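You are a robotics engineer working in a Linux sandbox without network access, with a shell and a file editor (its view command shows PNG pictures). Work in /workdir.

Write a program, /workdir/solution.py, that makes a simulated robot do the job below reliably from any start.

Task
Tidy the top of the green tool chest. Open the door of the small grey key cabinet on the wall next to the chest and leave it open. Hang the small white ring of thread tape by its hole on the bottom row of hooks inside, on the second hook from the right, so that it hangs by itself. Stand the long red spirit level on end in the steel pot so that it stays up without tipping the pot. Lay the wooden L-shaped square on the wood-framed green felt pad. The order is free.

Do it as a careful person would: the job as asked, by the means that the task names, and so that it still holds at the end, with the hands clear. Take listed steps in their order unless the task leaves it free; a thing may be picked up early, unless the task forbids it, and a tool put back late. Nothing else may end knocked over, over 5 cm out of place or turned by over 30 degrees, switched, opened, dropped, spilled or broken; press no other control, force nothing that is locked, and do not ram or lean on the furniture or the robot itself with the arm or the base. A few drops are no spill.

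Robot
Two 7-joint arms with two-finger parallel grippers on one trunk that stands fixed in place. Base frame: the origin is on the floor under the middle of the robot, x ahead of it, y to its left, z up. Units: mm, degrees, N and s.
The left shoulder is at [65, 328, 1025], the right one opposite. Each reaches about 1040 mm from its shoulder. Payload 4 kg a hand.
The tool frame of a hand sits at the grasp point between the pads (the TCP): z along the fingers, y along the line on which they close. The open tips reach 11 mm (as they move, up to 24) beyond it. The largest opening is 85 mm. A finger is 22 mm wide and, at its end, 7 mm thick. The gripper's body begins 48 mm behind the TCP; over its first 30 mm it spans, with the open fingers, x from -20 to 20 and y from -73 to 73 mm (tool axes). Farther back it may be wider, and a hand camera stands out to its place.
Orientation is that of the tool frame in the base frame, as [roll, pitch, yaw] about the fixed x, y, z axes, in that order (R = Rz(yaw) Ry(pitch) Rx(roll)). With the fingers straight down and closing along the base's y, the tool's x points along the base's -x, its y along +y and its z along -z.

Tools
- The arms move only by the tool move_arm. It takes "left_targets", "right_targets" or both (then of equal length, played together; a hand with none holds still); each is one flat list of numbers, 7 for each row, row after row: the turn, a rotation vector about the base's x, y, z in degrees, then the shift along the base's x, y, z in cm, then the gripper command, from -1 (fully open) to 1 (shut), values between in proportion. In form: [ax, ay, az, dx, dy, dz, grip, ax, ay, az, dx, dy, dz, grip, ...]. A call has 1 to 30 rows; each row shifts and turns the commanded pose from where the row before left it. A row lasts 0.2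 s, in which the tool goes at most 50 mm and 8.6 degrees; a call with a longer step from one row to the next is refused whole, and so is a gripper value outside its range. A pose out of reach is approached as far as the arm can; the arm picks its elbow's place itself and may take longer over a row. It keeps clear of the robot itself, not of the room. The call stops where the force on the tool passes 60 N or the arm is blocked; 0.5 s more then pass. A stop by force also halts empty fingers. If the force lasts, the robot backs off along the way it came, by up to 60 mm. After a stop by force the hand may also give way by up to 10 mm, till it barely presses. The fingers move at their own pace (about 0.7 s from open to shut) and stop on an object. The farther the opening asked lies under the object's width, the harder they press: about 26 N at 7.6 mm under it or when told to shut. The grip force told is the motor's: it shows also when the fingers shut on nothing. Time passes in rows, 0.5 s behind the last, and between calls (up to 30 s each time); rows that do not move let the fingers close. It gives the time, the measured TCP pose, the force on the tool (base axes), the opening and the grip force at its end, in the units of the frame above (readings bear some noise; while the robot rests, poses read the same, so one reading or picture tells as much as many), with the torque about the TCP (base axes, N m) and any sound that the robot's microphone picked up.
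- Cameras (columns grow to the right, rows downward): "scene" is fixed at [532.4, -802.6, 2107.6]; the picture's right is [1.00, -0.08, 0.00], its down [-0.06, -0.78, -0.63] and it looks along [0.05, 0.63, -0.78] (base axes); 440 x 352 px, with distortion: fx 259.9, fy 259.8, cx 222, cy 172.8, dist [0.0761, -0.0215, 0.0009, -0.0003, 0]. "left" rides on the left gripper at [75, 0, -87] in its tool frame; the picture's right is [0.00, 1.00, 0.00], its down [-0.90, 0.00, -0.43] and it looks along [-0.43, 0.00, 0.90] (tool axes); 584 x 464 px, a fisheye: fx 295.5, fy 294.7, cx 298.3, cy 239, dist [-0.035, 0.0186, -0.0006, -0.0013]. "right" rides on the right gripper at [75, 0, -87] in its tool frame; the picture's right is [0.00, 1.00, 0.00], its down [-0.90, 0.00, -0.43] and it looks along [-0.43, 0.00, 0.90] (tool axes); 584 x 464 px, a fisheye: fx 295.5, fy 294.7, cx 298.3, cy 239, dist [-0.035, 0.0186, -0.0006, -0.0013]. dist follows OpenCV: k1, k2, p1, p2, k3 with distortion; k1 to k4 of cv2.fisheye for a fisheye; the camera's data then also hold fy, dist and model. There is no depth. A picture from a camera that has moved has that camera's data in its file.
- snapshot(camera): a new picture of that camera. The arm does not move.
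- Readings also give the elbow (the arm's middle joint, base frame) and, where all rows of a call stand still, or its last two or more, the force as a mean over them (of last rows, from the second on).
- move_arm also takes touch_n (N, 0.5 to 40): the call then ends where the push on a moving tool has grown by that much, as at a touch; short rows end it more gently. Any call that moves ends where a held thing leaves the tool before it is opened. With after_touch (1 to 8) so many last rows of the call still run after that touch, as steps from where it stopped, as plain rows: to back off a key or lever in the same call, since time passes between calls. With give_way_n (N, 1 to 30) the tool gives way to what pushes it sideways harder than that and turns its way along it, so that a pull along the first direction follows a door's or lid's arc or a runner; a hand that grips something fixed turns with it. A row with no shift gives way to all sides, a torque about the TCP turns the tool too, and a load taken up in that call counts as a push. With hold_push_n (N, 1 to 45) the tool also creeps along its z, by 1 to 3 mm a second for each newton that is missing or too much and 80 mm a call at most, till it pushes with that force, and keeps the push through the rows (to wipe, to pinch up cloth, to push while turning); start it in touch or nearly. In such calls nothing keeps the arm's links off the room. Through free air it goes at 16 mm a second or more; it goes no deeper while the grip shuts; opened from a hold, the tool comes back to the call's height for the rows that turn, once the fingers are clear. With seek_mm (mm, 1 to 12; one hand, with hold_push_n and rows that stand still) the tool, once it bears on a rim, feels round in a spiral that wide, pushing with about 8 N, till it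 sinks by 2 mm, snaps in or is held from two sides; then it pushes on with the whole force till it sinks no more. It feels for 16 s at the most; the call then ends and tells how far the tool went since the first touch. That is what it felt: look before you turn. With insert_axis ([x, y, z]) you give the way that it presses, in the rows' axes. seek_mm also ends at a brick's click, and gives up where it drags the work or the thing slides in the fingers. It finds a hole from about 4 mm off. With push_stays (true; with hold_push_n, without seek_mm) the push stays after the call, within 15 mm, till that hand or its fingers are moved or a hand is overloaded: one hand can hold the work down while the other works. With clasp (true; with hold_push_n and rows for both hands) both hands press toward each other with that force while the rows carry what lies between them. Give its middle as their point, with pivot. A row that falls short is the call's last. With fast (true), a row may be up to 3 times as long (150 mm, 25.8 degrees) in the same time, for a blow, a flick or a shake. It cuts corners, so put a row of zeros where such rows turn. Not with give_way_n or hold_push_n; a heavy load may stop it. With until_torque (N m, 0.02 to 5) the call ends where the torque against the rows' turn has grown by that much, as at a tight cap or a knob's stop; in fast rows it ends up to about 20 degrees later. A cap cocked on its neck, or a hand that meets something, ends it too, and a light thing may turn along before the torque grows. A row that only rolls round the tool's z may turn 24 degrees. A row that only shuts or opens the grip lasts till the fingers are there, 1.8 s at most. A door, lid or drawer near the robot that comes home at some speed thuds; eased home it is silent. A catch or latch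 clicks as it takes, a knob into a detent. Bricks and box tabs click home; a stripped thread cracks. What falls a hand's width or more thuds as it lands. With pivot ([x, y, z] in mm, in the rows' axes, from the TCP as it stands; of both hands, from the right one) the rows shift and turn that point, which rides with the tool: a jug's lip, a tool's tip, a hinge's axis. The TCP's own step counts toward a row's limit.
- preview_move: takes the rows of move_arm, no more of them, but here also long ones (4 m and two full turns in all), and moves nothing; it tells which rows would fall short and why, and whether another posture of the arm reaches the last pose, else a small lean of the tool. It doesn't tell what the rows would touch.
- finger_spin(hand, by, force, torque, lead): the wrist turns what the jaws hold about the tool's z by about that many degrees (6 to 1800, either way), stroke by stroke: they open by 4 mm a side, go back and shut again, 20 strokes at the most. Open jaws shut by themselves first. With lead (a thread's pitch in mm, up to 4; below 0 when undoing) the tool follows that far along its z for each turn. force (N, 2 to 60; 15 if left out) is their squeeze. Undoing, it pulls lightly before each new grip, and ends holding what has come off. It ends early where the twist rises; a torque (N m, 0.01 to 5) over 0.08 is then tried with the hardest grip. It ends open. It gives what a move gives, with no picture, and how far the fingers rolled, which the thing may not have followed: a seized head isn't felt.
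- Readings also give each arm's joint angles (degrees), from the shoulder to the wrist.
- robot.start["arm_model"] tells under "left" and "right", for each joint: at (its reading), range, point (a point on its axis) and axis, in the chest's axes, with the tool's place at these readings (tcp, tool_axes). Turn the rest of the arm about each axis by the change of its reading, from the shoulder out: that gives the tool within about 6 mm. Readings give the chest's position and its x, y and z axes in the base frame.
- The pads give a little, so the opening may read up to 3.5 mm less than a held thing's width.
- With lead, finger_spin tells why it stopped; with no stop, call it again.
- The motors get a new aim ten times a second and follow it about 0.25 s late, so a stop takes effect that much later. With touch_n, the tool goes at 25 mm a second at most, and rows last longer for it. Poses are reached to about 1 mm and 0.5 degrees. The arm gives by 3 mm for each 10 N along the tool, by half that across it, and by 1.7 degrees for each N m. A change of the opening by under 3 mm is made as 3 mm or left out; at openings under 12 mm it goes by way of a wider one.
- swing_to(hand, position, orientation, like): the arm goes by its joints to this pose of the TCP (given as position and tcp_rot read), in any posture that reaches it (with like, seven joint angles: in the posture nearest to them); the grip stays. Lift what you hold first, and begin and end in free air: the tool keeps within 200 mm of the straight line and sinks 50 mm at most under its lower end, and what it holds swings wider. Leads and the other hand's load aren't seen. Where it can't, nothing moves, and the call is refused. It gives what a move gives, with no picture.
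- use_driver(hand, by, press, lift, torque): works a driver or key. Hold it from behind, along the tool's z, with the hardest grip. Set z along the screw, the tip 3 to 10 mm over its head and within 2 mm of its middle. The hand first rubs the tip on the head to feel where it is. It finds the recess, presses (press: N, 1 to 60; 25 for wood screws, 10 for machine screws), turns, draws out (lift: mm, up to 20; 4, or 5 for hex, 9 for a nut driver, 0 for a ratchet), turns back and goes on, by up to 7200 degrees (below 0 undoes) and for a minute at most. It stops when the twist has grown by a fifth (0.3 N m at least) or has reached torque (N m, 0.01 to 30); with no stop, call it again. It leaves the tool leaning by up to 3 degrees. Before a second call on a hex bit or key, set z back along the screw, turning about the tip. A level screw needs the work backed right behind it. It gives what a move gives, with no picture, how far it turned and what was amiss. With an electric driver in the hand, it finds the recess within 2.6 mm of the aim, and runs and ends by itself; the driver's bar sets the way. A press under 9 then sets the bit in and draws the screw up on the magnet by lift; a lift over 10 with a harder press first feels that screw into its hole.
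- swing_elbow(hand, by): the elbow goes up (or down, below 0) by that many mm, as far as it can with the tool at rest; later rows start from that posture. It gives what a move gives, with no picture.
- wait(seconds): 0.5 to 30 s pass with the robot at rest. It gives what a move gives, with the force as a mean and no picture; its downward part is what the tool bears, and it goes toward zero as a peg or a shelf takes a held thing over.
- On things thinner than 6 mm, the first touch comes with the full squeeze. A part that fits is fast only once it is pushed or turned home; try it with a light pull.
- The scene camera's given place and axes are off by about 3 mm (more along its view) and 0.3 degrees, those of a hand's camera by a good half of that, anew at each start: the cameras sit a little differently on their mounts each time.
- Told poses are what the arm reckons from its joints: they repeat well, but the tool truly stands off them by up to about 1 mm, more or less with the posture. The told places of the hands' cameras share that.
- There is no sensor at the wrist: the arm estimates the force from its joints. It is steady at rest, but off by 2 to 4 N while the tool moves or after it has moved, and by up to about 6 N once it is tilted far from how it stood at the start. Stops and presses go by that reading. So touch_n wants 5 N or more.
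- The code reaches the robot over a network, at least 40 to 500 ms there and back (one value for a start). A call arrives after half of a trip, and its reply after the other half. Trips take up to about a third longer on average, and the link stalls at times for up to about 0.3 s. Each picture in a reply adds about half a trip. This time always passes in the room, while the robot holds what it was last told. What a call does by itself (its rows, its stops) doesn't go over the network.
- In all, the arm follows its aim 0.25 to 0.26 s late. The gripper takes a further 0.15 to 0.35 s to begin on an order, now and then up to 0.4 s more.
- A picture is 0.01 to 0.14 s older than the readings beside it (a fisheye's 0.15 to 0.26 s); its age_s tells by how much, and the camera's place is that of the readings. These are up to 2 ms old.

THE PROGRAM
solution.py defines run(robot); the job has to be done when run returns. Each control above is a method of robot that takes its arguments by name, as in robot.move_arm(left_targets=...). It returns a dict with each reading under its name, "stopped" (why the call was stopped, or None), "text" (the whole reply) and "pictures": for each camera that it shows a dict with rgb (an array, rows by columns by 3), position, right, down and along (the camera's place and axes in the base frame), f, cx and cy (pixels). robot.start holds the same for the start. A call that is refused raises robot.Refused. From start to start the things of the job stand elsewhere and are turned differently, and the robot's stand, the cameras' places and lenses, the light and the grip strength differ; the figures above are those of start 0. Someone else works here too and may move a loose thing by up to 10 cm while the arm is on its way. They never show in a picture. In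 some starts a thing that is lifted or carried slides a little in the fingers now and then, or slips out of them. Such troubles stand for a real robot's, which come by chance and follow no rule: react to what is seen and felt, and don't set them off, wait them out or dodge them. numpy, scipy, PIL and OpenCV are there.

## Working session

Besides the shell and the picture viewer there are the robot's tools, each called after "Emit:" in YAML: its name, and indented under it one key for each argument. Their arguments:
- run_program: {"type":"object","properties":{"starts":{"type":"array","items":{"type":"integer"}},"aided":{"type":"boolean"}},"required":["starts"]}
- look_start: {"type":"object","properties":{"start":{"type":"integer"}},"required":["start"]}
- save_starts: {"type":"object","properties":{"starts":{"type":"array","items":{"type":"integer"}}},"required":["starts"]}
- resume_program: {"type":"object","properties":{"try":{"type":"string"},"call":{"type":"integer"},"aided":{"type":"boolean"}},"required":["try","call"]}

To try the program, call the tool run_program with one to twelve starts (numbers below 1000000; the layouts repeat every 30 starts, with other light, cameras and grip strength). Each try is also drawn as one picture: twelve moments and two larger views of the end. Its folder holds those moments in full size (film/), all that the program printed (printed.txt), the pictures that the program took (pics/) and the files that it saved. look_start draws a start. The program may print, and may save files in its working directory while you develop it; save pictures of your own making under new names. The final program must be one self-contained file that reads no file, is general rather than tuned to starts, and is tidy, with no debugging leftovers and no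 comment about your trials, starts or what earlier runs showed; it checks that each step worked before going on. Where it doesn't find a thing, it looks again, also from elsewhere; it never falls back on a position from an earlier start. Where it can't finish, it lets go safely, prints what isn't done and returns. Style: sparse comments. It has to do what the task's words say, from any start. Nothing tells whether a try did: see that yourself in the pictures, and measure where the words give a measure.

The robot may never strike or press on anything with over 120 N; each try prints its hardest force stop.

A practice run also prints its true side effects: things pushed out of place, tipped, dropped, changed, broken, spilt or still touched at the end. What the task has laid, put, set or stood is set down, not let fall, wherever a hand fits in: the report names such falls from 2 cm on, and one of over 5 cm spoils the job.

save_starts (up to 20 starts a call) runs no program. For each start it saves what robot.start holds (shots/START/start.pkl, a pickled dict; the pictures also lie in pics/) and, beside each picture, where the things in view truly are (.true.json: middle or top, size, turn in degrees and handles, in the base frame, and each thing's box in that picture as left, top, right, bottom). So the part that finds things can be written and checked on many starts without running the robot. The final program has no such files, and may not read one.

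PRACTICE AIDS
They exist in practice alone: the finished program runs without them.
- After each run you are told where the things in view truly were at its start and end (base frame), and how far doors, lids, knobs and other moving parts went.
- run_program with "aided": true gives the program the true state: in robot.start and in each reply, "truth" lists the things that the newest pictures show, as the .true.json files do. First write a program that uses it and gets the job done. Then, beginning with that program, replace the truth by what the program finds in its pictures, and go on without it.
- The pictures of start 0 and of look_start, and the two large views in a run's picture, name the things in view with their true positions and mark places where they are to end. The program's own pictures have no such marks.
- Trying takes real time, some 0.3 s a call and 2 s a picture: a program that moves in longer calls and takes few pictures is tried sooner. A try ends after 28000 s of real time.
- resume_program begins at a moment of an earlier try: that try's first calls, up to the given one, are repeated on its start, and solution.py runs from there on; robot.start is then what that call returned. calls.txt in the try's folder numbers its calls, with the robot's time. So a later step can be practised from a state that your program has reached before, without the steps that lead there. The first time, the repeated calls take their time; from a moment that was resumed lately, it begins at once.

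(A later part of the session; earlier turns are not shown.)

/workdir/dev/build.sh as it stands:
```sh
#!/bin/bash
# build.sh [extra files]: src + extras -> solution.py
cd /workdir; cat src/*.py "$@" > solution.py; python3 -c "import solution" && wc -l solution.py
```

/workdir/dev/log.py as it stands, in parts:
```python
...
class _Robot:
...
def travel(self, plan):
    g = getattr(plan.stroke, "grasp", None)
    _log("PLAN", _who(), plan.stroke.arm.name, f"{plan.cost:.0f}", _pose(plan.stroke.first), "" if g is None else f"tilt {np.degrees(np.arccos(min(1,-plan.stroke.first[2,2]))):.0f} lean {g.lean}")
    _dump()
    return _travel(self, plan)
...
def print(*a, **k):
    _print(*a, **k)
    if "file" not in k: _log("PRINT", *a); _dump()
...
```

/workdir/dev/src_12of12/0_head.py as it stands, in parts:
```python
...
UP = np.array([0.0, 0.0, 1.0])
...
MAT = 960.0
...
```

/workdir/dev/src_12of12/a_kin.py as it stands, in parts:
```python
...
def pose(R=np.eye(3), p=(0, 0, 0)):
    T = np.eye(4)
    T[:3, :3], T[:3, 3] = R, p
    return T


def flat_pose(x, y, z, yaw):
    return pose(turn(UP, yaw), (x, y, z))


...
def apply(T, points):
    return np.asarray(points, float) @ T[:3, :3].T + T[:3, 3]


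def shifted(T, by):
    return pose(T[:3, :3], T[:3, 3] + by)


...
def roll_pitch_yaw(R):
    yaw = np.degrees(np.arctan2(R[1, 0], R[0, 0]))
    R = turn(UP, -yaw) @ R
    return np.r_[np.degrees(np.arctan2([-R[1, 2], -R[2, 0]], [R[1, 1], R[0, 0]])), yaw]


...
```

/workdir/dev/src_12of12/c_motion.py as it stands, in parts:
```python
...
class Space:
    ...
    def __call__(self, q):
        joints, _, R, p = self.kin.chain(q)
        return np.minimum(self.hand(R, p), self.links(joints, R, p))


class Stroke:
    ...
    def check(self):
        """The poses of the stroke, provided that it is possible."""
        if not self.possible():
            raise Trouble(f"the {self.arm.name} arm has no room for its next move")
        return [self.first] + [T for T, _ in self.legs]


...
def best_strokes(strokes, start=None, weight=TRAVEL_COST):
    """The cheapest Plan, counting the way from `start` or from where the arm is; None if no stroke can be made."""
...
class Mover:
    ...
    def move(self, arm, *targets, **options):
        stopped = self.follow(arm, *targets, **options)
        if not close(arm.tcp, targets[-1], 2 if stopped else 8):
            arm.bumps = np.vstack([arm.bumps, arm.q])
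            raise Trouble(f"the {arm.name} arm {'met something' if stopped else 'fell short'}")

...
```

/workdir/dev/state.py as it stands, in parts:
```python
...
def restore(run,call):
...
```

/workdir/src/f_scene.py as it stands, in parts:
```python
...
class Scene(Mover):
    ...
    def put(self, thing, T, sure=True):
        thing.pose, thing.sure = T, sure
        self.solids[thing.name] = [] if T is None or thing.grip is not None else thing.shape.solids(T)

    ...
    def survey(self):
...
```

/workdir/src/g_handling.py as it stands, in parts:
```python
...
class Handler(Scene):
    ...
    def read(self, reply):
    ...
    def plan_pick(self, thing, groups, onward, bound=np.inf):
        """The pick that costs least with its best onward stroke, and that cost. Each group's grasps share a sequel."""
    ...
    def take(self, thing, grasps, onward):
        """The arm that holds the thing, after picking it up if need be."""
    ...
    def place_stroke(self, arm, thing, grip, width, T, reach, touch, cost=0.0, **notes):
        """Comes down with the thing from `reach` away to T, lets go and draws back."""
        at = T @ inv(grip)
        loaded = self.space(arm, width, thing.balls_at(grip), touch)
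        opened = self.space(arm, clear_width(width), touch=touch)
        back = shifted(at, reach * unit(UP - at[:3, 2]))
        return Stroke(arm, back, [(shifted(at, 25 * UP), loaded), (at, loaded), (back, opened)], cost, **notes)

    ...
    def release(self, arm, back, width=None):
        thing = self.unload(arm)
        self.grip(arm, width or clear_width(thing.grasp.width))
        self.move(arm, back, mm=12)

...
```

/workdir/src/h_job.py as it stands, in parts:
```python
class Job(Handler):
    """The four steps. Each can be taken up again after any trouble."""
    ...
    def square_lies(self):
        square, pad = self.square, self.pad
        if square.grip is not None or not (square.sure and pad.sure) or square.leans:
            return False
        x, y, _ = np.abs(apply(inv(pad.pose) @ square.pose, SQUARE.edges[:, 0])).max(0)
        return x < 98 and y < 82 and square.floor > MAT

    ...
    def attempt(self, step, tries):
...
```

```bash
cd /workdir && cat dev/log.py | head -110; cat > /tmp/lean.py <<'EOF'


def prop(j):
    sq, lv = j.square, j.level
    arm = j.take(sq, j.square_grasps, j.lay_strokes)
    side = np.cross(UP, lv.pose[:3, 0])
    if side @ (sq.taken_at[:3, 3] - lv.pose[:3, 3]) < 0:
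        side = -side
    rng = np.random.default_rng(int(abs(lv.pose[0, 3]) * 7))
    opts = []
    for yaw in range(0, 360, 15):
        for along in (-80, -40, 60, 100):
            p = lv.pose[:3, 3] + along * lv.pose[:3, 0] + 48 * side
            T = flat_pose(p[0], p[1], MAT + 52 + 9.5, yaw)
            over = [(c - lv.pose[:3, 3]) @ side for c in apply(T, np.array([(55., -45, 0), (-45, 55, 0), (-45, -45, 0)]))]
            if min(over) < -5:
                opts.append(j.place_stroke(arm, sq, sq.grip, sq.grasp.width, T, 80, ["level"], rng.uniform(0, 60)))
    plan = best_strokes(opts)
    j.travel(plan)
    _, above, at, back = plan.stroke.check()
    j.move(arm, above)
    j.move(arm, shifted(at, 2 * UP), touch_n=8)
    j.release(arm, back)
    j.put(sq, None, sure=False)
    print("propped")


def run(robot):
    j = Job(_Robot(robot))
    j.survey()
    j.tape.hangs = True
    j.attempt(partial.__call__(lambda: None) if False else (lambda: prop(j)), 2)
    for step in (j.lay_square, j.stand_level, j.lay_square)[:1]:
        j.attempt(step, 4); j.attempt(j.free_hands, 3); j.attempt(j.return_pot, 3)
    print("lies", j.square_lies())
EOF
sed -i 's/j.attempt(partial.*$/j.attempt(lambda: prop(j), 2)/' /tmp/lean.py; tail -12 /tmp/lean.py
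```

```text
# ---- dev logging (not part of the final program) ----
import sys as _sys, time as _time, pickle as _pickle
np.set_printoptions(precision=1, suppress=True, linewidth=200)
_T = [0.0, 0, 0]; _J = []; _last = {}
def _log(*a):
    with open("log.txt", "a") as f:
        print(f"[{_T[0]:5.1f} c{_T[1]}]", *a, file=f)
def _who(d=2):
    f = _sys._getframe(d); out = []
    while f and len(out) < 3:
        n = f.f_code.co_name
        if n not in ("w", "<genexpr>", "attempt", "run", "rows", "follow", "move", "swing", "drive", "look", "travel", "<lambda>"): out.append(n)
        f = f.f_back
    return "<".join(out[:2])
class _Robot:
    def __init__(s, r): s._r = r; s.start = r.start; s.Refused = r.Refused; s.job = None
    def truth(s, things, cam):
        names = {'thread tape':'tape','spirit level':'level','stick pot':'pot','clamping square':'square','felted display panel':'pad'}
        for t in things:
            if t["name"] in names:
                n = names[t["name"]]; th = getattr(_J[0], n); c = np.array(t["centre"])
                held = [a for a in _J[0].arms if a.load is th]
                if held: _log("    TRUE held", n, "in tool", apply(inv(held[0].tcp), c), c, t["yaw"], t["tilt"])
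                elif np.linalg.norm(c - _last.get(n, c * 0)) > 1.5: _log("    TRUE", n, c, t.get("yaw"), t.get("tilt"))
                _last[n] = c
        with open("views.pkl", "ab") as f:
            _pickle.dump(dict(call=_T[1], cam=cam, truth=things, arms={a.name: dict(tcp=a.tcp, q=a.q, opening=a.opening, lens=a.lens_error, load=a.load and a.load.name, grip=a.load and a.load.grip, nominal=a.load and a.load.grasp.grip) for a in _J[0].arms}), f)
    def __getattr__(s, name):
        fn = getattr(s._r, name)
        def w(**k):
            try: rep = fn(**k)
            except s._r.Refused as e:
                _log("REFUSED", name, str(e)[:200], np.array(k.get("like", []))); raise
            _T[1] += 1; _T[0] = rep.get("t", _T[0])
            if name == "move_arm":
                h = "left" if "left_targets" in k else "right"; rows = np.reshape(k[h + "_targets"], (-1, 7))
                _log("  mv", h[0], _who(), len(rows), rows[:, 3:6].sum(0) * 10, "p", np.array(rep[h + "_position"]), "F", np.array(rep[h + "_wrist_force"]), "o", rep[h + "_opening"], rep["stopped"] or "")
            elif name == "swing_to":
                h = k["hand"]; d = np.abs(np.array(rep[h + "_joint angles"]) - k["like"]).max()
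                _log("  sw", h[0], np.round(k["like"]).astype(int), np.round(rep[h + "_joint angles"]).astype(int) if d > 12 else "", f"off {d:.0f} elbow {np.linalg.norm(_K(h).chain(k['like'])[0][0, 3] - _K(h).chain(rep[h + '_joint angles'])[0][0, 3]):.0f}", "o", rep[h + "_opening"], rep["stopped"] or "")
            elif name == "snapshot":
                _log("  PIC", _T[1], k["camera"], _who())
                if "truth" in rep: s.truth(rep["truth"], k["camera"])
            return rep
        return w
def _wrap(cls, name, after):
    fn = getattr(cls, name)
    def w(self, *a, **k):
        r = fn(self, *a, **k); after(self, r, *a, **k); return r
    setattr(cls, name, w)
def _pose(T): return "None" if T is None else f"{T[:3,3]} {roll_pitch_yaw(T[:3,:3])}"
_fit = fit; _names = {id(v): k for k, v in list(globals().items()) if isinstance(v, Shape)}
def fit(shape, T, *a, **k):
    r = _fit(shape, T, *a, **k); who = _who()
    if not who.startswith("find_") and r.count and _sys._getframe(1).f_code.co_name not in ("<listcomp>", "fits") and not (who.startswith("sighting") and r.share > .8 and close(T, r.pose, 3, 2)):
        d, rv = gap(T, r.pose); _log("    fit", _names.get(id(shape)), who, f"{r.share:.2f} {r.count}", "d", d, rv)
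    return r
_travel = Mover.travel
def travel(self, plan):
    g = getattr(plan.stroke, "grasp", None)
    _log("PLAN", _who(), plan.stroke.arm.name, f"{plan.cost:.0f}", _pose(plan.stroke.first), "" if g is None else f"tilt {np.degrees(np.arccos(min(1,-plan.stroke.first[2,2]))):.0f} lean {g.lean}")
    _dump()
    return _travel(self, plan)
Mover.travel = travel
_wrap(Scene, "search", lambda s, r, t, v: _log("  search", t.name, r and _pose(t.pose)))
_wrap(Scene, "set_cabinet", lambda s, r, T: _log("  cabinet", _pose(T)))
_wrap(Scene, "measure_door", lambda s, r, v: _log("  door", r))
_wrap(Handler, "measure_grip", lambda s, r, a, *x, **k: _log("  grip", a.load.name, _pose(a.load.grip)))
_K = lambda h: _J[0].arms[h == 'right'].kin
_wrap(Scene, '__init__', lambda s, r, *a: _J.append(s))
_print = print
def print(*a, **k):
    _print(*a, **k)
    if "file" not in k: _log("PRINT", *a); _dump()
def _dump():
    j = _J[0]
    if j.chest is None: return
    with open("states.pkl", "ab") as f:
        _pickle.dump(dict(call=_T[1], chest=j.chest, cabinet=j.cabinet, door=j.door, pot_home=j.pot_home, clutter=[s.__dict__ for s in j.solids.get("clutter", [])],
            things={t.name: dict(pose=t.pose, grip=t.grip, grasp=t.grasp and tuple(t.grasp), rest=t.rest, taken_at=t.taken_at, sure=t.sure, hangs=t.hangs) for t in j.things},
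            arms={a.name: dict(q=a.q, opening=a.opening, parked=a.parked, width=a.width, load=a.load and a.load.name, kin=a.kin.__dict__) for a in j.arms}), f)
_run = run
def run(robot):
    _run(_Robot(robot))
    _log("cpu", _time.process_time())
    j.put(sq, None, sure=False)
    print("propped")


def run(robot):
    j = Job(_Robot(robot))
    j.survey()
    j.tape.hangs = True
    j.attempt(lambda: prop(j), 2)
    for step in (j.lay_square, j.stand_level, j.lay_square)[:1]:
        j.attempt(step, 4); j.attempt(j.free_hands, 3); j.attempt(j.return_pot, 3)
    print("lies", j.square_lies())
```

```bash
cd /workdir && cp /tmp/lean.py dev/lean_test.py && dev/build.sh dev/log.py dev/lean_test.py
```

```text
2024 solution.py
```

Emit:
run_program:
  starts: [26,7,14]
  aided: true

```text
start 26: the program ran to its end; ended at 194 s after 74 calls; force stops 0; side effects: none; picture: runs/034_start26/film.png
truly, at the start (base frame, mm): key cabinet door middle [791.0, 337.0, 1480.0], turned to 0.0 degrees (shut 0.0, open 105.0); thread tape middle [863.0, 0.0, 968.0], turned 45.0 degrees; spirit level middle [718.0, -286.0, 986.0], turned 45.0 degrees; stick pot middle [809.0, -78.0, 1025.0], turned -8.0 degrees; clamping square middle [637.0, -190.0, 969.0], turned 99.0 degrees; felted display panel middle [981.0, -223.0, 969.0], turned 143.0 degrees; top left locker door middle [196.0, -550.0, 1357.0], turned to 0.0 degrees (shut 0.0, open 105.0)
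truly, at the end (base frame, mm): key cabinet door middle [791.0, 337.0, 1480.0], turned to 0.0 degrees (shut 0.0, open 105.0); thread tape middle [863.0, 0.0, 968.0], turned 45.0 degrees; spirit level middle [718.0, -286.0, 986.0], turned 45.0 degrees; stick pot middle [809.0, -78.0, 1025.0], turned -8.0 degrees; clamping square middle [962.0, -249.0, 987.0], turned -171.0 degrees; felted display panel middle [981.0, -223.0, 969.0], turned 143.0 degrees; hammer middle [799.0, -417.0, 976.0], turned 45.0 degrees; top tool cabinet drawer middle [729.0, -163.0, 872.0], slid to 0.0 (shut 0.0, open 375.0); second tool cabinet drawer middle [729.0, -163.0, 779.0], slid to 0.0 (shut 0.0, open 375.0); first aid cabinet door middle [416.0, 627.0, 1480.0], turned to 0.0 degrees (shut 0.0, open 105.0)
truly, parts that move: key cabinet door turns from 0 (shut) to 105 (open) degrees: 0 at the start, 0 to 0 on the way, 0 at the end; top left locker door turns from 0 (shut) to 105 (open) degrees: 0 at the start, 0 to 0 on the way, 0 at the end; first aid cabinet door turns from 0 (shut) to 105 (open) degrees: 0 at the start, 0 to 0 on the way, 0 at the end; top tool cabinet drawer slides from 0 (shut) to 375 (open) mm: 0 at the start, 0 to 0 on the way, 0 at the end; second tool cabinet drawer slides from 0 (shut) to 375 (open) mm: 0 at the start, 0 to 0 on the way, 0 at the end; third tool cabinet drawer slides from 0 (shut) to 375 (open) mm: 0 at the start, 0 to 0 on the way, 0 at the end; fourth tool cabinet drawer slides from 0 (shut) to 375 (open) mm: 0 at the start, 0 to 0 on the way, 0 at the end
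propped
lies True

start 7: the program ran to its end; ended at 181 s after 69 calls; force stops 0; side effects: none; picture: runs/034_start7/film.png
truly, at the start (base frame, mm): key cabinet door middle [321.0, 798.0, 1480.0], turned to 0.0 degrees (shut 0.0, open 105.0); thread tape middle [610.0, 610.0, 968.0], turned 90.0 degrees; spirit level middle [710.0, 305.0, 986.0], turned 90.0 degrees; stick pot middle [632.0, 467.0, 1025.0], turned -176.0 degrees; clamping square middle [586.0, 339.0, 969.0], turned -69.0 degrees; felted display panel middle [831.0, 623.0, 969.0], turned 70.0 degrees; top left locker door middle [528.0, -251.0, 1357.0], turned to 0.0 degrees (shut 0.0, open 105.0); top middle locker door middle [528.0, -551.0, 1357.0], turned to 0.0 degrees (shut 0.0, open 105.0); top tool cabinet drawer middle [631.0, 400.0, 872.0], slid to 0.0 (shut 0.0, open 375.0); second tool cabinet drawer middle [631.0, 400.0, 779.0], slid to 0.0 (shut 0.0, open 375.0)
truly, at the end (base frame, mm): key cabinet door middle [321.0, 798.0, 1480.0], turned to 0.0 degrees (shut 0.0, open 105.0); thread tape middle [610.0, 610.0, 968.0], turned 90.0 degrees; spirit level middle [710.0, 305.0, 986.0], turned 90.0 degrees; stick pot middle [632.0, 467.0, 1025.0], turned -176.0 degrees; clamping square middle [861.0, 612.0, 987.0], turned -65.0 degrees; felted display panel middle [831.0, 623.0, 969.0], turned 70.0 degrees; top left locker door middle [528.0, -251.0, 1357.0], turned to 0.0 degrees (shut 0.0, open 105.0); hammer middle [860.0, 270.0, 976.0], turned 90.0 degrees; top middle locker door middle [528.0, -551.0, 1357.0], turned to 0.0 degrees (shut 0.0, open 105.0); top tool cabinet drawer middle [631.0, 400.0, 872.0], slid to 0.0 (shut 0.0, open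 375.0); second tool cabinet drawer middle [631.0, 400.0, 779.0], slid to 0.0 (shut 0.0, open 375.0)
truly, parts that move: key cabinet door turns from 0 (shut) to 105 (open) degrees: 0 at the start, 0 to 0 on the way, 0 at the end; top left locker door turns from 0 (shut) to 105 (open) degrees: 0 at the start, 0 to 0 on the way, 0 at the end; top middle locker door turns from 0 (shut) to 105 (open) degrees: 0 at the start, 0 to 0 on the way, 0 at the end; top tool cabinet drawer slides from 0 (shut) to 375 (open) mm: 0 at the start, 0 to 0 on the way, 0 at the end; second tool cabinet drawer slides from 0 (shut) to 375 (open) mm: 0 at the start, 0 to 0 on the way, 0 at the end; third tool cabinet drawer slides from 0 (shut) to 375 (open) mm: 0 at the start, 0 to 0 on the way, 0 at the end; fourth tool cabinet drawer slides from 0 (shut) to 375 (open) mm: 0 at the start, 0 to 0 on the way, 0 at the end
propped
lies True

start 14: the program ran to its end; ended at 112 s after 42 calls; force stops 0; side effects: none; picture: runs/034_start14/film.png
truly, at the start (base frame, mm): key cabinet door middle [791.0, 267.0, 1480.0], turned to 0.0 degrees (shut 0.0, open 105.0); thread tape middle [863.0, -71.0, 968.0], turned 45.0 degrees; spirit level middle [718.0, -357.0, 986.0], turned 45.0 degrees; stick pot middle [796.0, -144.0, 1025.0], turned -165.0 degrees; clamping square middle [672.0, -210.0, 969.0], turned -51.0 degrees; felted display panel middle [963.0, -308.0, 969.0], turned -50.0 degrees; top left locker door middle [196.0, -621.0, 1357.0], turned to 0.0 degrees (shut 0.0, open 105.0); first aid cabinet door middle [416.0, 557.0, 1480.0], turned to 0.0 degrees (shut 0.0, open 105.0)
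truly, at the end (base frame, mm): key cabinet door middle [791.0, 267.0, 1480.0], turned to 0.0 degrees (shut 0.0, open 105.0); thread tape middle [863.0, -71.0, 968.0], turned 45.0 degrees; spirit level middle [718.0, -357.0, 986.0], turned 45.0 degrees; stick pot middle [796.0, -144.0, 1025.0], turned -165.0 degrees; clamping square middle [656.0, -338.0, 1010.0], turned -8.0 degrees; felted display panel middle [963.0, -308.0, 969.0], turned -50.0 degrees; top tool cabinet drawer middle [729.0, -234.0, 872.0], slid to 0.0 (shut 0.0, open 375.0); first aid cabinet door middle [416.0, 557.0, 1480.0], turned to 0.0 degrees (shut 0.0, open 105.0); second tool cabinet drawer middle [729.0, -234.0, 779.0], slid to 0.0 (shut 0.0, open 375.0); hammer middle [799.0, -488.0, 976.0], turned 45.0 degrees
truly, parts that move: key cabinet door turns from 0 (shut) to 105 (open) degrees: 0 at the start, 0 to 0 on the way, 0 at the end; top left locker door turns from 0 (shut) to 105 (open) degrees: 0 at the start, 0 to 0 on the way, 0 at the end; first aid cabinet door turns from 0 (shut) to 105 (open) degrees: 0 at the start, 0 to 0 on the way, 0 at the end; top tool cabinet drawer slides from 0 (shut) to 375 (open) mm: 0 at the start, 0 to 0 on the way, 0 at the end; second tool cabinet drawer slides from 0 (shut) to 375 (open) mm: 0 at the start, 0 to 0 on the way, 0 at the end; third tool cabinet drawer slides from 0 (shut) to 375 (open) mm: 0 at the start, 0 to 0 on the way, 0 at the end; fourth tool cabinet drawer slides from 0 (shut) to 375 (open) mm: 0 at the start, 0 to 0 on the way, 0 at the end
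propped
lay_square: no hand reaches the square
lay_square: no hand reaches the square
lay_square: no hand reaches the square
lay_square: no hand reaches the square
lies False
```

```bash
cd /workdir && for s in 26 7 14; do echo "== $s"; awk '/PRINT propped/{f=1} f' runs/034_start$s/log.txt | grep -E "TRUE|search|PLAN|PRINT|TOUCH|touch|grip |fit SQUARE" | cut -c1-150 | head -32; done
```

```text
== 26
[ 69.6 c27] PRINT propped
[ 69.6 c27] PLAN chest_views<locate right 28 [ 615.8 -202.5 1277.7] [-180.   -28.7  -10.2] 
[ 75.9 c31]     TRUE square [ 646. -270.  981.] 82.0 40
[ 75.9 c31]   search square False
[ 75.9 c31] PLAN chest_views<locate right 19 [ 727.8  -20.9 1155.6] [180.  -35.5 -10.2] 
[ 81.8 c34]   search square False
[ 81.8 c34]   search square False
[ 81.8 c34] PLAN chest_views<locate right 5 [ 507.5 -216.4 1228.3] [-180.   -27.4  -44.9] 
[ 90.0 c37]   search square False
[ 90.0 c37]   search square False
[ 90.0 c37] PLAN chest_views<locate right 19 [ 765.9  -89.1 1175.3] [180.  -44.3 -22.7] 
[100.7 c40]   search square False
[100.7 c40]   search square False
[100.7 c40] PLAN chest_views<locate right 3 [ 631.5 -311.8 1177.2] [180.  -30.  -44.9] 
[112.0 c43]   search square False
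[112.0 c43]   search square False
[112.0 c43] PLAN chest_views<locate right 9 [ 592.4  -82.4 1181.2] [166.5 -25.8  -5.9] 
[123.8 c46]   search square False
[123.8 c46]   search square False
[123.8 c46] PLAN seize<take right 27 [ 665.2 -211.1 1073.6] [-114.5  -60.  -144.4] tilt 78 lean 0
[167.2 c58]     TRUE held square in tool [-13.9  45.3  11.6] [ 635. -225. 1038.] 82.0 41
[167.2 c58]   grip square [-14.   45.   12.5] [180.  45. 180.]
[167.2 c58] PLAN carry<lay_square right 32 [ 909.2 -211.1 1116.6] [-180.   -45.     8.6] 
[178.9 c64]     TRUE held square in tool [-13.8  44.3  12.5] [ 915. -255. 1098.] -172.0 0
[178.9 c64]   grip square [-14.9  45.   11.7] [180.  45. 180.]
[181.9 c67]     TRUE held square in tool [-14.1  44.9  12.2] [ 962. -248. 1012.] -172.0 0
[181.9 c67]   grip square [-14.7  45.   11.7] [180.  45. 180.]
[193.8 c74]     TRUE square [ 962. -249.  987.] -171.0 0
[193.8 c74] PRINT lies True
== 7
[ 53.2 c22] PRINT propped
[ 53.2 c22] PLAN chest_views<locate left 13 [ 494.5  397.7 1346.4] [-180.   -32.2   -0. ] 
[ 57.0 c25]     TRUE square [ 667.  265. 1001.] -89.0 34
[ 57.0 c25]   search square False
[ 57.0 c25] PLAN chest_views<locate left 3 [ 515.   597.6 1228.3] [180.  -27.4  -0. ] 
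[ 62.1 c28]   search square False
[ 62.1 c28]   search square False
[ 62.1 c28] PLAN chest_views<locate left 5 [ 515.   207.6 1228.3] [180.  -27.4  -0. ] 
[ 71.3 c31]   search square False
[ 71.3 c31]   search square False
[ 71.3 c31] PLAN chest_views<locate left 5 [ 670.1  567.6 1177.2] [180. -30.  -0.] 
[ 82.3 c34]   search square False
[ 82.3 c34]   search square False
[ 82.3 c34] PLAN chest_views<locate left 4 [ 670.1  227.6 1177.2] [-180.  -30.   -0.] 
[ 93.3 c37]   search square False
[ 93.3 c37]   search square False
[ 93.3 c37] PLAN chest_views<locate left 8 [ 470.1  397.7 1177.2] [-180.  -30.   -0.] 
[108.1 c41]   search square False
[108.1 c41]   search square False
[108.1 c41] PLAN seize<take left 43 [ 600.8  308.3 1068.9] [179.4 -68.6   1.2] tilt 69 lean 0
[155.1 c54]     TRUE held square in tool [ 1.9 44.4 23.4] [ 625.  265. 1062.] -90.0 34
[155.1 c54]   grip square [ 3.8 45.  25.3] [145.  -0.  90.]
[155.1 c54] PLAN carry<lay_square left 32 [ 796.7  629.8 1120. ] [180.  -35.   25.2] 
[166.2 c59]     TRUE held square in tool [ 2.2 45.3 23.5] [ 830.  595. 1102.] -65.0 0
[166.2 c59]   grip square [ 3.8 45.  24.4] [145.  -0.  90.]
[169.2 c62]     TRUE held square in tool [ 1.4 45.1 23.6] [ 861.  612. 1011.] -65.0 0
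[169.2 c62]   grip square [ 3.5 45.  23.9] [145.  -0.  90.]
[180.6 c69]     TRUE square [861. 612. 987.] -65.0 0
[180.6 c69] PRINT lies True
== 14
[ 55.6 c23] PRINT propped
[ 55.6 c23] PLAN chest_views<locate right 26 [ 619.6 -272.4 1277.7] [-180.   -28.7  -10.3] 
[ 62.4 c27]     TRUE square [ 656. -338. 1010.] -8.0 48
[ 62.4 c27]   search square False
[ 62.4 c27] PLAN chest_views<locate right 19 [ 731.8  -91.  1155.6] [180.  -35.5 -10.3] 
[ 68.4 c30]   search square False
[ 68.4 c30]   search square False
[ 68.4 c30] PLAN chest_views<locate right 5 [ 511.3 -286.2 1228.3] [-180.   -27.4  -45. ] 
[ 77.8 c33]   search square False
[ 77.8 c33]   search square False
[ 77.8 c33] PLAN chest_views<locate right 19 [ 769.9 -159.2 1175.3] [-180.   -44.3  -22.7] 
[ 87.7 c36]   search square False
[ 87.7 c36]   search square False
[ 87.7 c36] PLAN chest_views<locate right 2 [ 635.2 -381.8 1177.2] [-180.  -30.  -45.] 
[ 98.5 c39]   search square False
[ 98.5 c39]   search square False
[ 98.5 c39] PLAN chest_views<locate right 4 [ 613.9 -120.1 1177.2] [-180.  -30.  -45.] 
[111.8 c42]   search square False
[111.8 c42]   search square False
[111.8 c42] PRINT lay_square: no hand reaches the square
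[111.8 c42] PRINT lay_square: no hand reaches the square
[111.8 c42] PRINT lay_square: no hand reaches the square
[111.8 c42] PRINT lay_square: no hand reaches the square
[111.8 c42] PRINT lies False
```

View /workdir/runs/034_start14/film.png

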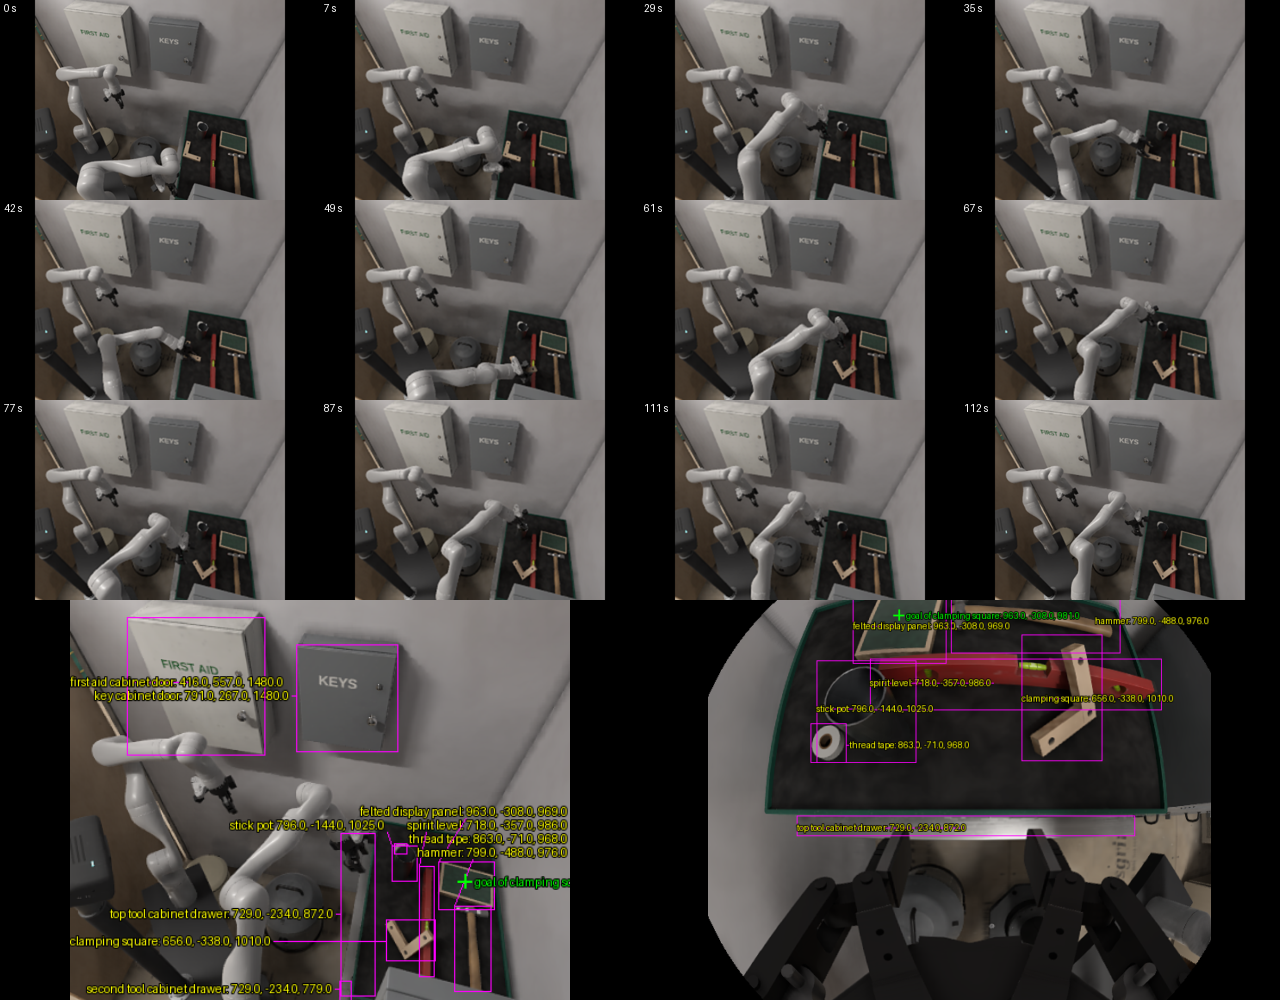

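```bash
cd /workdir && cat src/c_motion.py; cat dev/state.py
```

```text
class Trouble(Exception):
    pass


class Missing(Trouble):
    """A thing was looked for from all sides in vain."""


class Solid:
    """A box in some frame or, with a radius and no extent in x and y, a cylinder along its z."""

    def __init__(self, frame, x, y, z, radius=0.0):
        low, high = np.array([x, y, z], float).T
        self.local = inv(frame @ pose(p=(low + high) / 2))
        self.half, self.radius = (high - low) / 2, radius

    def distance(self, points):
        x, y, z = np.abs(self.local[:3, :3] @ points.reshape(-1, 3).T + self.local[:3, 3:]) - self.half[:, None]
        flat = signed_length(x, y) - self.radius
        return signed_length(flat, z).reshape(points.shape[:-1])

    def blocks(self, eye, points, grow=0.0):
        """Which of the points it hides from the eye."""
        e = apply(self.local, eye)
        d = apply(self.local, points) - e + 1e-7
        half = self.half + [self.radius, self.radius, 0] + grow
        a, b = (-half - e) / d, (half - e) / d
        enter, leave = np.minimum(a, b).max(-1), np.maximum(a, b).min(-1)
        if self.radius:
            square = d[..., 0] ** 2 + d[..., 1] ** 2
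            middle = -(d[..., :2] @ e[:2]) / square
            span = np.sqrt(np.maximum(middle ** 2 - (e[:2] @ e[:2] - half[0] ** 2) / square, 0))
            enter, leave = np.maximum(enter, middle - span), np.minimum(leave, middle + span)
        return np.maximum(enter, 0) < np.minimum(leave, 1)


def signed_length(a, b):
    return np.sqrt(np.maximum(a, 0) ** 2 + np.maximum(b, 0) ** 2) + np.minimum(np.maximum(a, b), 0)


def spare(centres, radii, solids, balls=None):
    """The least free space round each row of balls, up to FAR."""
    least = np.full(len(centres), FAR)
    if not centres.size:
        return least
    low, high = centres.min((0, 1)), centres.max((0, 1))
    middle, extent = (low + high) / 2, np.linalg.norm(high - low) / 2 + radii.max() + FAR
    for solid in solids:
        if solid.distance(middle) < extent:
            least = np.minimum(least, (solid.distance(centres) - radii).min(1))
    if balls is not None:
        for *point, radius in balls[np.linalg.norm(balls[:, :3] - middle, axis=1) - balls[:, 3] < extent]:
            least = np.minimum(least, (np.linalg.norm(centres - point, axis=2) - radii).min(1) - radius)
    return least


def finger_reach(width):
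    return np.sqrt(57.15 ** 2 - (width / 2 - 5.4) ** 2) - 32.5


def finger_balls(width):
    tip = finger_reach(width)
    return np.array([(x, side * (width / 2 + 4), tip - back, 6.5)
                     for side in (1, -1) for x in (-5.5, 5.5) for back in (5.5, 17, 29)])


def gripper_balls(width):
    linkage = [(width / 2 + 13, finger_reach(width) - 50, 19), (50, -66, 25), (17, -68, 24), (45, -90, 24)]
    return np.array([(0, side * y, z, r) for side in (1, -1) for y, z, r in linkage]
                    + [(-38, 0, -100, 29), (55, 27, -148, 27), (55, -27, -148, 27), (0, 0, -108, 42), (0, 0, -145, 47),
                       (80, 0, -100, 25), (48, 0, -112, 22)])


def link_balls(joints):
    first, second, share, radii = LINKS.T
    share = share[:, None]
    return joints[:, first.astype(int)] * (1 - share) + joints[:, second.astype(int)] * share, radii


def raised_elbow(joints):
    """The robot tends to raise an elbow that is sent low. Gives the joints then, and the elbow's angle from the top."""
    shoulder, elbow, wrist = joints[:, 1], joints[:, 3], joints[:, 5]
    line = unit(wrist - shoulder)
    out = elbow - shoulder - line * ((elbow - shoulder) * line).sum(1, keepdims=True)
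    radius, top = np.linalg.norm(out, axis=1, keepdims=True), unit(UP - line * line[:, 2:])
    angle = np.degrees(np.arccos(np.clip((unit(out) * top).sum(1), -1, 1)))
    joints = joints.copy()
    joints[:, 3] += radius * unit(unit(out) + 1.1 * ramp(angle, 35, 90)[:, None] * top) - out
    return joints, angle


def carried(balls, R, p):
    return p[:, None] + balls[:, :3] @ R.transpose(0, 2, 1), balls[:, 3]


class Space:
    """What one arm has to keep clear of. Fingers and load may touch the solids named in `touch`."""

    def __init__(self, kin, solids, other=None, width=OPEN, load=None, touch=()):
        self.kin, self.other = kin, other
        self.solids, self.untouched, self.outside = (
            [solid for name, group in solids.items() if name not in spared for solid in group]
            for spared in ([], touch, ["trunk"]))
        self.column = Solid(pose(p=kin.shoulder), (0, 0), (0, 0), (-300, 45), 60)
        self.body = gripper_balls(width)
        self.tips = finger_balls(width) if load is None else np.vstack([finger_balls(width), load])

    def hand(self, R, p):
        return np.minimum(spare(*carried(self.body, R, p), self.solids + [self.column], self.other),
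                          spare(*carried(self.tips, R, p), self.untouched + [self.column], self.other))

    def links(self, joints, R, p):
        centres, radii = link_balls(joints)
        raised = link_balls(raised_elbow(joints)[0])[0]
        least = np.minimum(spare(centres, radii, self.solids, self.other),
                           spare(raised[:, 3:6], radii[3:6], self.outside))
        outer, sizes = carried(np.vstack([self.body[-7:], self.tips[::3]]), R, p)
        for k in (0, 2, 4):
            least = np.minimum(least, (np.linalg.norm(outer - centres[:, k:k + 1], axis=2) - sizes).min(1) - radii[k])
        return least

    def __call__(self, q):
        joints, _, R, p = self.kin.chain(q)
        return np.minimum(self.hand(R, p), self.links(joints, R, p))


class Stroke:
    """Straight tool moves from `first` through legs of (pose, space), with a cost of its own."""

    def __init__(self, arm, first, legs, cost=0.0, **notes):
        self.arm, self.first, self.legs, self.cost = arm, first, legs, cost
        self.__dict__.update(notes)

    def steps(self):
        poses = [self.first]
        for k, (T, space) in enumerate(self.legs):
            poses = poses[-1:] + between(poses[-1], T, 25, 6)
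            yield np.array(poses[k > 0:]), space

    def rehearse(self, q=None):
        """Costs, first and last postures of the ways in which the arm can do this, best first."""
        kin = self.arm.kin
        nothing = np.zeros(0), np.zeros((0, 7)), np.zeros((0, 7))
        if not all(kin.reaches(T) for T in [self.first] + [T for T, _ in self.legs]):
            return nothing
        steps = list(self.steps())
        hand, grace = FAR, 0 if q is None else GRACE
        for Ts, space in steps:
            hand = min(hand, space.hand(Ts[:, :3, :3], Ts[:, :3, 3]).min())
            if hand < -grace:
                return nothing
        q = first = kin.postures(self.first) if q is None else np.atleast_2d(q)
        worst = np.zeros(len(q))
        for Ts, space in steps:
            for T in Ts:
                if not len(q):
                    return nothing
                before = q
                q, miss = kin.track(q, T, 3)
                joints, _, R, p = kin.chain(q)
                room, margin, pace = space.links(joints, R, p), kin.margin(q), np.abs(q - before).max(1)
                worst = np.maximum(worst, np.maximum(40 - room, 0) + 1.5 * np.maximum(20 - margin, 0)
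                                   + 1.5 * np.maximum(28 - q[:, 3], 0) + np.maximum(pace - 12, 0))
                good = (miss < 1.5) & (room > -grace) & (margin > 5 - grace) & (pace < 30)
                q, first, worst = q[good], first[good], worst[good]
        if len(q):
            worst += 0.4 * np.maximum(raised_elbow(kin.chain(first)[0])[1] - 55, 0)
        order = np.argsort(worst)
        return worst[order] + self.cost + 1.5 * max(15 - hand, 0), first[order], q[order]

    def swept(self, q):
        """The balls of the arm all along the stroke, begun in this posture."""
        balls = [self.arm.balls(q)]
        for Ts, _ in self.steps():
            for k, T in enumerate(Ts):
                q = self.arm.kin.track(q, T, 3)[0]
                if (len(Ts) - k) % 4 == 1:
                    balls.append(self.arm.balls(q))
        return np.vstack(balls)

    def possible(self):
        """Whether the arm can make it from where both arms stand."""
        for _, space in self.legs:
            space.other = self.arm.other.balls()
        lead_in = Stroke(self.arm, self.arm.tcp, [(self.first, self.legs[0][1])] + self.legs)
        return len(lead_in.rehearse(self.arm.q)[0]) > 0

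    def check(self):
        """The poses of the stroke, provided that it is possible."""
        if not self.possible():
            raise Trouble(f"the {self.arm.name} arm has no room for its next move")
        return [self.first] + [T for T, _ in self.legs]


Plan = namedtuple("Plan", "cost stroke firsts last")


def best_strokes(strokes, start=None, weight=TRAVEL_COST):
    """The cheapest Plan, counting the way from `start` or from where the arm is; None if no stroke can be made."""
    best = None
    for stroke in sorted(strokes, key=lambda s: s.cost):
        if best and stroke.cost + 8 > best.cost:
            break
        costs, first, last = stroke.rehearse()
        costs = costs + weight * np.linalg.norm(first - (stroke.arm.q if start is None else start), axis=1)
        costs += BUMP_COST * (cdist(first, stroke.arm.bumps, "chebyshev") < 30).sum(1) + PARK_COST * stroke.arm.parked
        order = np.argsort(costs)
        if len(order) and (not best or costs[order[0]] < best.cost):
            order = order[costs[order] < costs[order[0]] + 8][:6]
            best = Plan(costs[order[0]], stroke, first[order], last[order[0]])
    return best


class Router:
    """Finds joint moves from a posture to one of several goals, by growing a tree from either side."""

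    def __init__(self, space, start, goals, shunned, rng):
        self.space, self.shunned, self.rng = space, shunned, rng
        self.ends = np.vstack([start, goals])
        self.tight = space(self.ends) - 1

    def advance(self, a, b, margin):
        """The share of each way from a to b that is free. Close to a tight end less room is asked."""
        a, b = np.broadcast_arrays(np.atleast_2d(a), b)
        counts = (np.abs(b - a).sum(1) / 6).astype(int) + 1
        way, share = np.repeat(np.arange(len(a)), counts), np.concatenate([np.arange(1, n + 1) / n for n in counts])
        q = a[way] + share[:, None] * (b - a)[way]
        away = cdist(q, self.ends, "chebyshev")
        blocked = self.space(q) < np.minimum(margin, (self.tight + 0.6 * away).min(1))
        blocked |= cdist(q, self.shunned, "chebyshev").min(1, initial=np.inf) < np.minimum(20, away.min(1))
        free = np.ones(len(a))
        np.minimum.at(free, way[blocked], (share - 1 / counts[way])[blocked])
        return free

    def connect(self, margin, rounds):
        kin, rng = self.space.kin, self.rng
        q, parent = self.ends, np.arange(len(self.ends))
        side, fresh = parent > 0, parent[1:]
        for k in range(rounds):
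            distances = cdist(q[fresh], q) + 1e6 * (side[fresh, None] == side)
            order = np.argsort(distances.min(1))[:8]
            a, b = fresh[order], distances.argmin(1)[order]
            joined = np.flatnonzero(self.advance(q[a], q[b], margin) == 1)
            if len(joined):
                path = sorted([a[joined[0]], b[joined[0]]], key=lambda node: side[node])
                while parent[path[0]] != path[0]:
                    path.insert(0, parent[path[0]])
                while parent[path[-1]] != path[-1]:
                    path.append(parent[path[-1]])
                return q[path]
            aims = rng.choice(q, 40) + rng.normal(size=(40, 7)) * rng.uniform(10, 35 + 3 * k, (40, 1))
            aims = np.clip(aims, kin.low + [8, 8, 8, 15, 8, 8, 8], kin.high - 8)
            near = (cdist(aims, q) + 1e6 * (side == k % 2)).argmin(1)
            share = self.advance(q[near], aims, margin)[:, None]
            grown = share[:, 0] > 0
            fresh = np.r_[0, len(q) + np.arange(grown.sum())]
            q = np.vstack([q, (q[near] + np.where(share < 1, 0.8 * share, 1) * (aims - q[near]))[grown]])
            parent, side = np.r_[parent, near[grown]], np.r_[side, side[near[grown]]]
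        return None

    def shorten(self, path, margin):
        for _ in range(12):
            last = np.flatnonzero(np.r_[1, self.advance(path[0], path[2:], margin) == 1]).max() if len(path) > 2 else 0
            path = np.delete(path, np.arange(1, last + 1), 0)[::-1]
            for n in range(1, len(path) - 1):
                a, via, b = path[n - 1:n + 2]
                shares = self.rng.uniform(0, 1, (10, 7)) ** self.rng.uniform(0.3, 3, (10, 1))
                options = via + ((a + b) / 2 - via) * shares
                options = options[(self.advance(a, options, margin) == 1) & (self.advance(b, options, margin) == 1)]
                path[n] = min([via, *options], key=lambda q: np.linalg.norm(q - a) + np.linalg.norm(q - b))
        return path

    def route(self):
        for margin, rounds in ((35, 12), (25, 20), (12, 40)):
            path = self.connect(margin, rounds)
            if path is not None:
                path = self.shorten(path, margin)
                return [piece for a, b in zip(path, path[1:])
                        for piece in np.linspace(a, b, int(np.abs(a - b).max() / 55) + 2)[1:]]
        return None


class Arm:
    def __init__(self, name, kin):
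        self.name, self.kin = name, kin
        self.width = OPEN
        self.load = self.other = None
        self.parked = False
        self.lens_error = np.zeros(3)
        self.bumps = np.zeros((0, 7))

    def read(self, reply):
        self.q = np.array(reply[self.name + "_joint angles"], float)
        self.tcp = pose(Rotation.from_euler("xyz", reply[self.name + "_tcp_rot"], degrees=True).as_matrix(),
                        reply[self.name + "_position"])
        self.opening = reply[self.name + "_opening"]
        if self.load:
            self.load.pose = self.tcp @ self.load.grip

    def balls(self, q=None, loaded=True):
        joints, _, R, p = self.kin.chain(self.q if q is None else q)
        hand = np.vstack([gripper_balls(self.opening), finger_balls(self.opening)[::3]])
        if loaded and self.load:
            hand = np.vstack([hand, self.load.balls_at(self.load.grip)])
        return np.vstack([np.column_stack([c[0], r]) for c, r in (link_balls(joints), carried(hand, R, p))])


class Mover:
    """Moves the arms among the solids known so far. An empty arm makes way for the other."""

    def __init__(self, robot):
        self.robot = robot
        start = robot.start
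        trunk = pose(np.array(start["chest axes"], float).T, start["chest position"])
        self.arms = [Arm(name, Kinematics(start["arm_model"][name], trunk)) for name in ("left", "right")]
        self.arms[1].other, self.arms[0].other = self.arms
        self.solids = {"trunk": [Solid(trunk, *box) for box in TRUNK]}
        self.work_zones = []
        self.rng = np.random.default_rng(0)
        self.read(start)

    def read(self, reply):
        for arm in self.arms:
            arm.read(reply)
        return reply["stopped"]

    def space(self, arm, width, load=None, touch=(), **changed):
        other = arm.other
        solids = {**self.solids, **changed,
                  "other shoulder": [Solid(pose(p=other.kin.shoulder), (0, 0), (0, 0), (-300, 60), 65)]}
        return Space(arm.kin, solids, other.balls() if other.load else None, width, load, touch)

    def present_space(self, arm, **changed):
        return self.space(arm, arm.opening, arm.load.balls_at(arm.load.grip) if arm.load else None, **changed)

    def rows(self, arm, rows, **options):
        command = float(np.clip(1 - 2 * arm.width / OPEN, -1, 1))
        flat = [float(v) for shift, rotation in rows for v in (*rotation, *(np.asarray(shift) / 10), command)]
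        return self.read(self.robot.move_arm(**{arm.name + "_targets": flat}, **options))

    def grip(self, arm, width):
        if arm.width != width:
            arm.width = width
            self.rows(arm, [(np.zeros(3), np.zeros(3))] * 3)

    def follow(self, arm, *targets, mm=25, degrees=5, **options):
        """Straight moves through the targets; tells why the arm stopped early, if it did."""
        poses = [arm.tcp]
        for T in targets:
            poses += between(poses[-1], T, mm, degrees)
        rows = [gap(a, b) for a, b in zip(poses, poses[1:])]
        for k in range(0, len(rows), 30):
            stopped = self.rows(arm, rows[k:k + 30], **options)
            if stopped:
                return stopped
        return None

    def move(self, arm, *targets, **options):
        stopped = self.follow(arm, *targets, **options)
        if not close(arm.tcp, targets[-1], 2 if stopped else 8):
            arm.bumps = np.vstack([arm.bumps, arm.q])
            raise Trouble(f"the {arm.name} arm {'met something' if stopped else 'fell short'}")

    @contextmanager
    def or_back_to(self, arm, *poses):
        """In case of trouble the tool draws back through these poses."""
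        try:
            yield
        except Trouble:
            self.follow(arm, *poses, mm=12)
            raise

    def swing_to(self, arm, q):
        T = arm.kin.forward(q)
        return self.read(self.robot.swing_to(hand=arm.name, position=T[:3, 3].tolist(), like=q.tolist(),
                                             orientation=roll_pitch_yaw(T[:3, :3]).tolist()))

    def swing(self, arm, q, depth=0):
        """A move by the joints, in halves where the robot refuses it whole. If it meets something, it goes back."""
        before = arm.q
        try:
            stopped = self.swing_to(arm, q)
        except self.robot.Refused:
            return depth < 2 and self.swing(arm, (before + q) / 2, depth + 1) and self.swing(arm, q, depth + 1)
        if stopped:
            arm.bumps = np.vstack([arm.bumps, arm.q, q])
            self.swing_to(arm, before)
            raise Trouble(f"the {arm.name} arm was stopped on its way ({stopped})")
        return True

    def drive(self, arm, goals):
        """Brings the arm to one of the postures, by a new route whenever it strays or is refused."""
        shunned = arm.bumps
        for _ in range(6):
            space = self.present_space(arm)
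            space.other = arm.other.balls()
            path = Router(space, arm.q, goals, shunned, self.rng).route()
            if path is None:
                break
            for q in path:
                if not self.swing(arm, q):
                    shunned = np.vstack([shunned, (arm.q + 2 * q) / 3])
                    break
                if q is path[-1]:
                    return
                if np.abs(arm.q - q).max() > 12:
                    break
        raise Trouble(f"the {arm.name} arm found no way")

    def park(self, arm, keep_off):
        """Takes an arm out of the work zones and away from the given balls."""
        space = self.present_space(arm, zones=self.work_zones)
        space.other = np.vstack([arm.other.balls(), keep_off])
        if space(arm.q)[0] < 25:
            q = arm.q[None]
            for spread in (60, 40, 25, 15):
                tried = self.rng.choice(q, 2000) + self.rng.normal(size=(2000, 7)) * spread
                q = np.vstack([q, np.clip(tried, arm.kin.low + 20, arm.kin.high - 20)])
                q = q[np.argsort(np.linalg.norm(q - arm.q, axis=1) - 5 * space(q))[:12]]
            self.drive(arm, q[:4])
        arm.parked = True

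    def travel(self, plan):
        arm = plan.stroke.arm
        if not arm.other.load:
            self.park(arm.other, plan.stroke.swept(plan.firsts[0]))
        arm.parked = False
        self.drive(arm, plan.firsts)
        return arm
"""restore(run, call): a Mock job in the state of an aided run's picture (views.pkl) or of a dump (states.pkl)"""
_n=__name__; __name__='x'; exec(open('/workdir/dev/mock.py').read()); __name__=_n
def load_all(f):
    out=[]
    with open(f,'rb') as h:
        while True:
            try: out.append(pickle.load(h))
            except EOFError: return out
def restore(run,call):
    n=int(run.split('start')[1]); r=Robot(n); j=Mock(r,n); j.floor=0
    if os.path.exists(f'/workdir/runs/{run}/states.pkl'):
        s=[x for x in load_all(f'/workdir/runs/{run}/states.pkl') if x['call']<=call][-1]
        for a in j.arms: a.kin.__dict__.update(s['arms'][a.name]['kin'])
        j.set_chest(s['chest']); j.door=s['door']; j.set_cabinet(s['cabinet'])
        j.solids['clutter']=[]
        for d in s['clutter']: so=Solid.__new__(Solid); so.__dict__.update(d); j.solids['clutter'].append(so)
        for t in j.things:
            d=s['things'][t.name]; t.__dict__.update(d); t.grasp=d['grasp'] and Grasp(*d['grasp']); j.put(t,t.pose,t.sure)
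        for a in j.arms:
            d=s['arms'][a.name]; r.q[a.name]=d['q']; r.open[a.name]=d['opening']; a.parked=d['parked']; a.width=d['width']
            a.load=d['load'] and getattr(j,d['load'])
        j.read(r.reply()); j.pot_home=s['pot_home']
        return j
    recs=[x for x in load_all(f'/workdir/runs/{run}/views.pkl') if x['call']<=call]
    j.set_chest(true_room(n)@pose(p=(-391,-559,960))); j.set_door(95); j.solids['clutter']=[Solid(j.chest,(-290,28),(-198,-82),(0,32))]
    for t in j.things: j.put(t,true_poses(n)[t.name])
    for rec in recs:
        for t in rec['truth']:
            for k,nm in NAMES.items():
                if t['name']==nm and k!='level': j.put(getattr(j,k),flat_pose(*t['centre'],t.get('yaw',0)))
    for a in j.arms:
        d=recs[-1]['arms'][a.name]; r.q[a.name]=d['q']; r.open[a.name]=d['opening']; a.parked=False
        if d['load']:
            t=a.load=getattr(j,d['load']); t.grip=d['grip']; t.grasp=Grasp(d['nominal'],0,round(d['opening']),0); t.rest=t.taken_at=t.pose; j.put(t,t.pose)
    j.read(r.reply()); return j
def explain(j,stroke):
    arm=stroke.arm; q=arm.q[None]; lead=Stroke(arm,arm.tcp,[(stroke.first,stroke.legs[0][1])]+stroke.legs); load=arm.load
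    for k,(Ts,space) in enumerate(lead.steps()):
        worst=(99,None)
        for T in Ts:
            q,miss=arm.kin.track(q,T,3); s=space(q)[0]
            if s<worst[0]: worst=(s,q[0].copy())
        if len(space.tips)<=12: arm.load=None
        print(k,'reach',arm.kin.reaches(T),'miss %.1f margin %.0f elbow %.0f room %.1f'%(miss[0],arm.kin.margin(q)[0],q[0,3],worst[0]),why(j,arm,worst[1],width=2*(space.tips[0,1]-4),top=4)); arm.load=load
```

```bash
cd /workdir && export OMP_NUM_THREADS=1 OPENBLAS_NUM_THREADS=1 && cat dev/ed.py && grep -n "rng\|random" src/a_kin.py; cat > /tmp/c1.py <<'EOF'
exec(open('/workdir/dev/state.py').read())
j=restore('034_start14',99)
print('square', j.square.pose[:3,3].round(), j.square.leans, j.square.sure)
for th,g,o in ((j.level,j.level_grasps,j.stand_strokes),(j.square,j.square_grasps,j.lay_strokes)):
    p,c=j.plan_pick(th,g(),o); print(th.name, p and (p.stroke.arm.name,p.cost,roll_pitch_yaw(p.stroke.first[:3,:3]).round()),c)
EOF
dev/build.sh && python3 /tmp/c1.py
```

```text
def sub(p,a,b):
    p='/workdir/'+(p if '/' in p else 'src/'+p.replace('.py','')+'.py'); s=open(p).read(); assert a in s,(p,a); open(p,'w').write(s.replace(a,b))
def between(p,a,b,new):
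    p='/workdir/'+(p if '/' in p else 'src/'+p.replace('.py','')+'.py'); s=open(p).read(); i=s.index(a); j=s.index(b,i) if b else len(s); open(p,'w').write(s[:i]+new+s[j:])
1902 solution.py
square [ 656. -338. 1011.] True True
level None inf
square None inf
```

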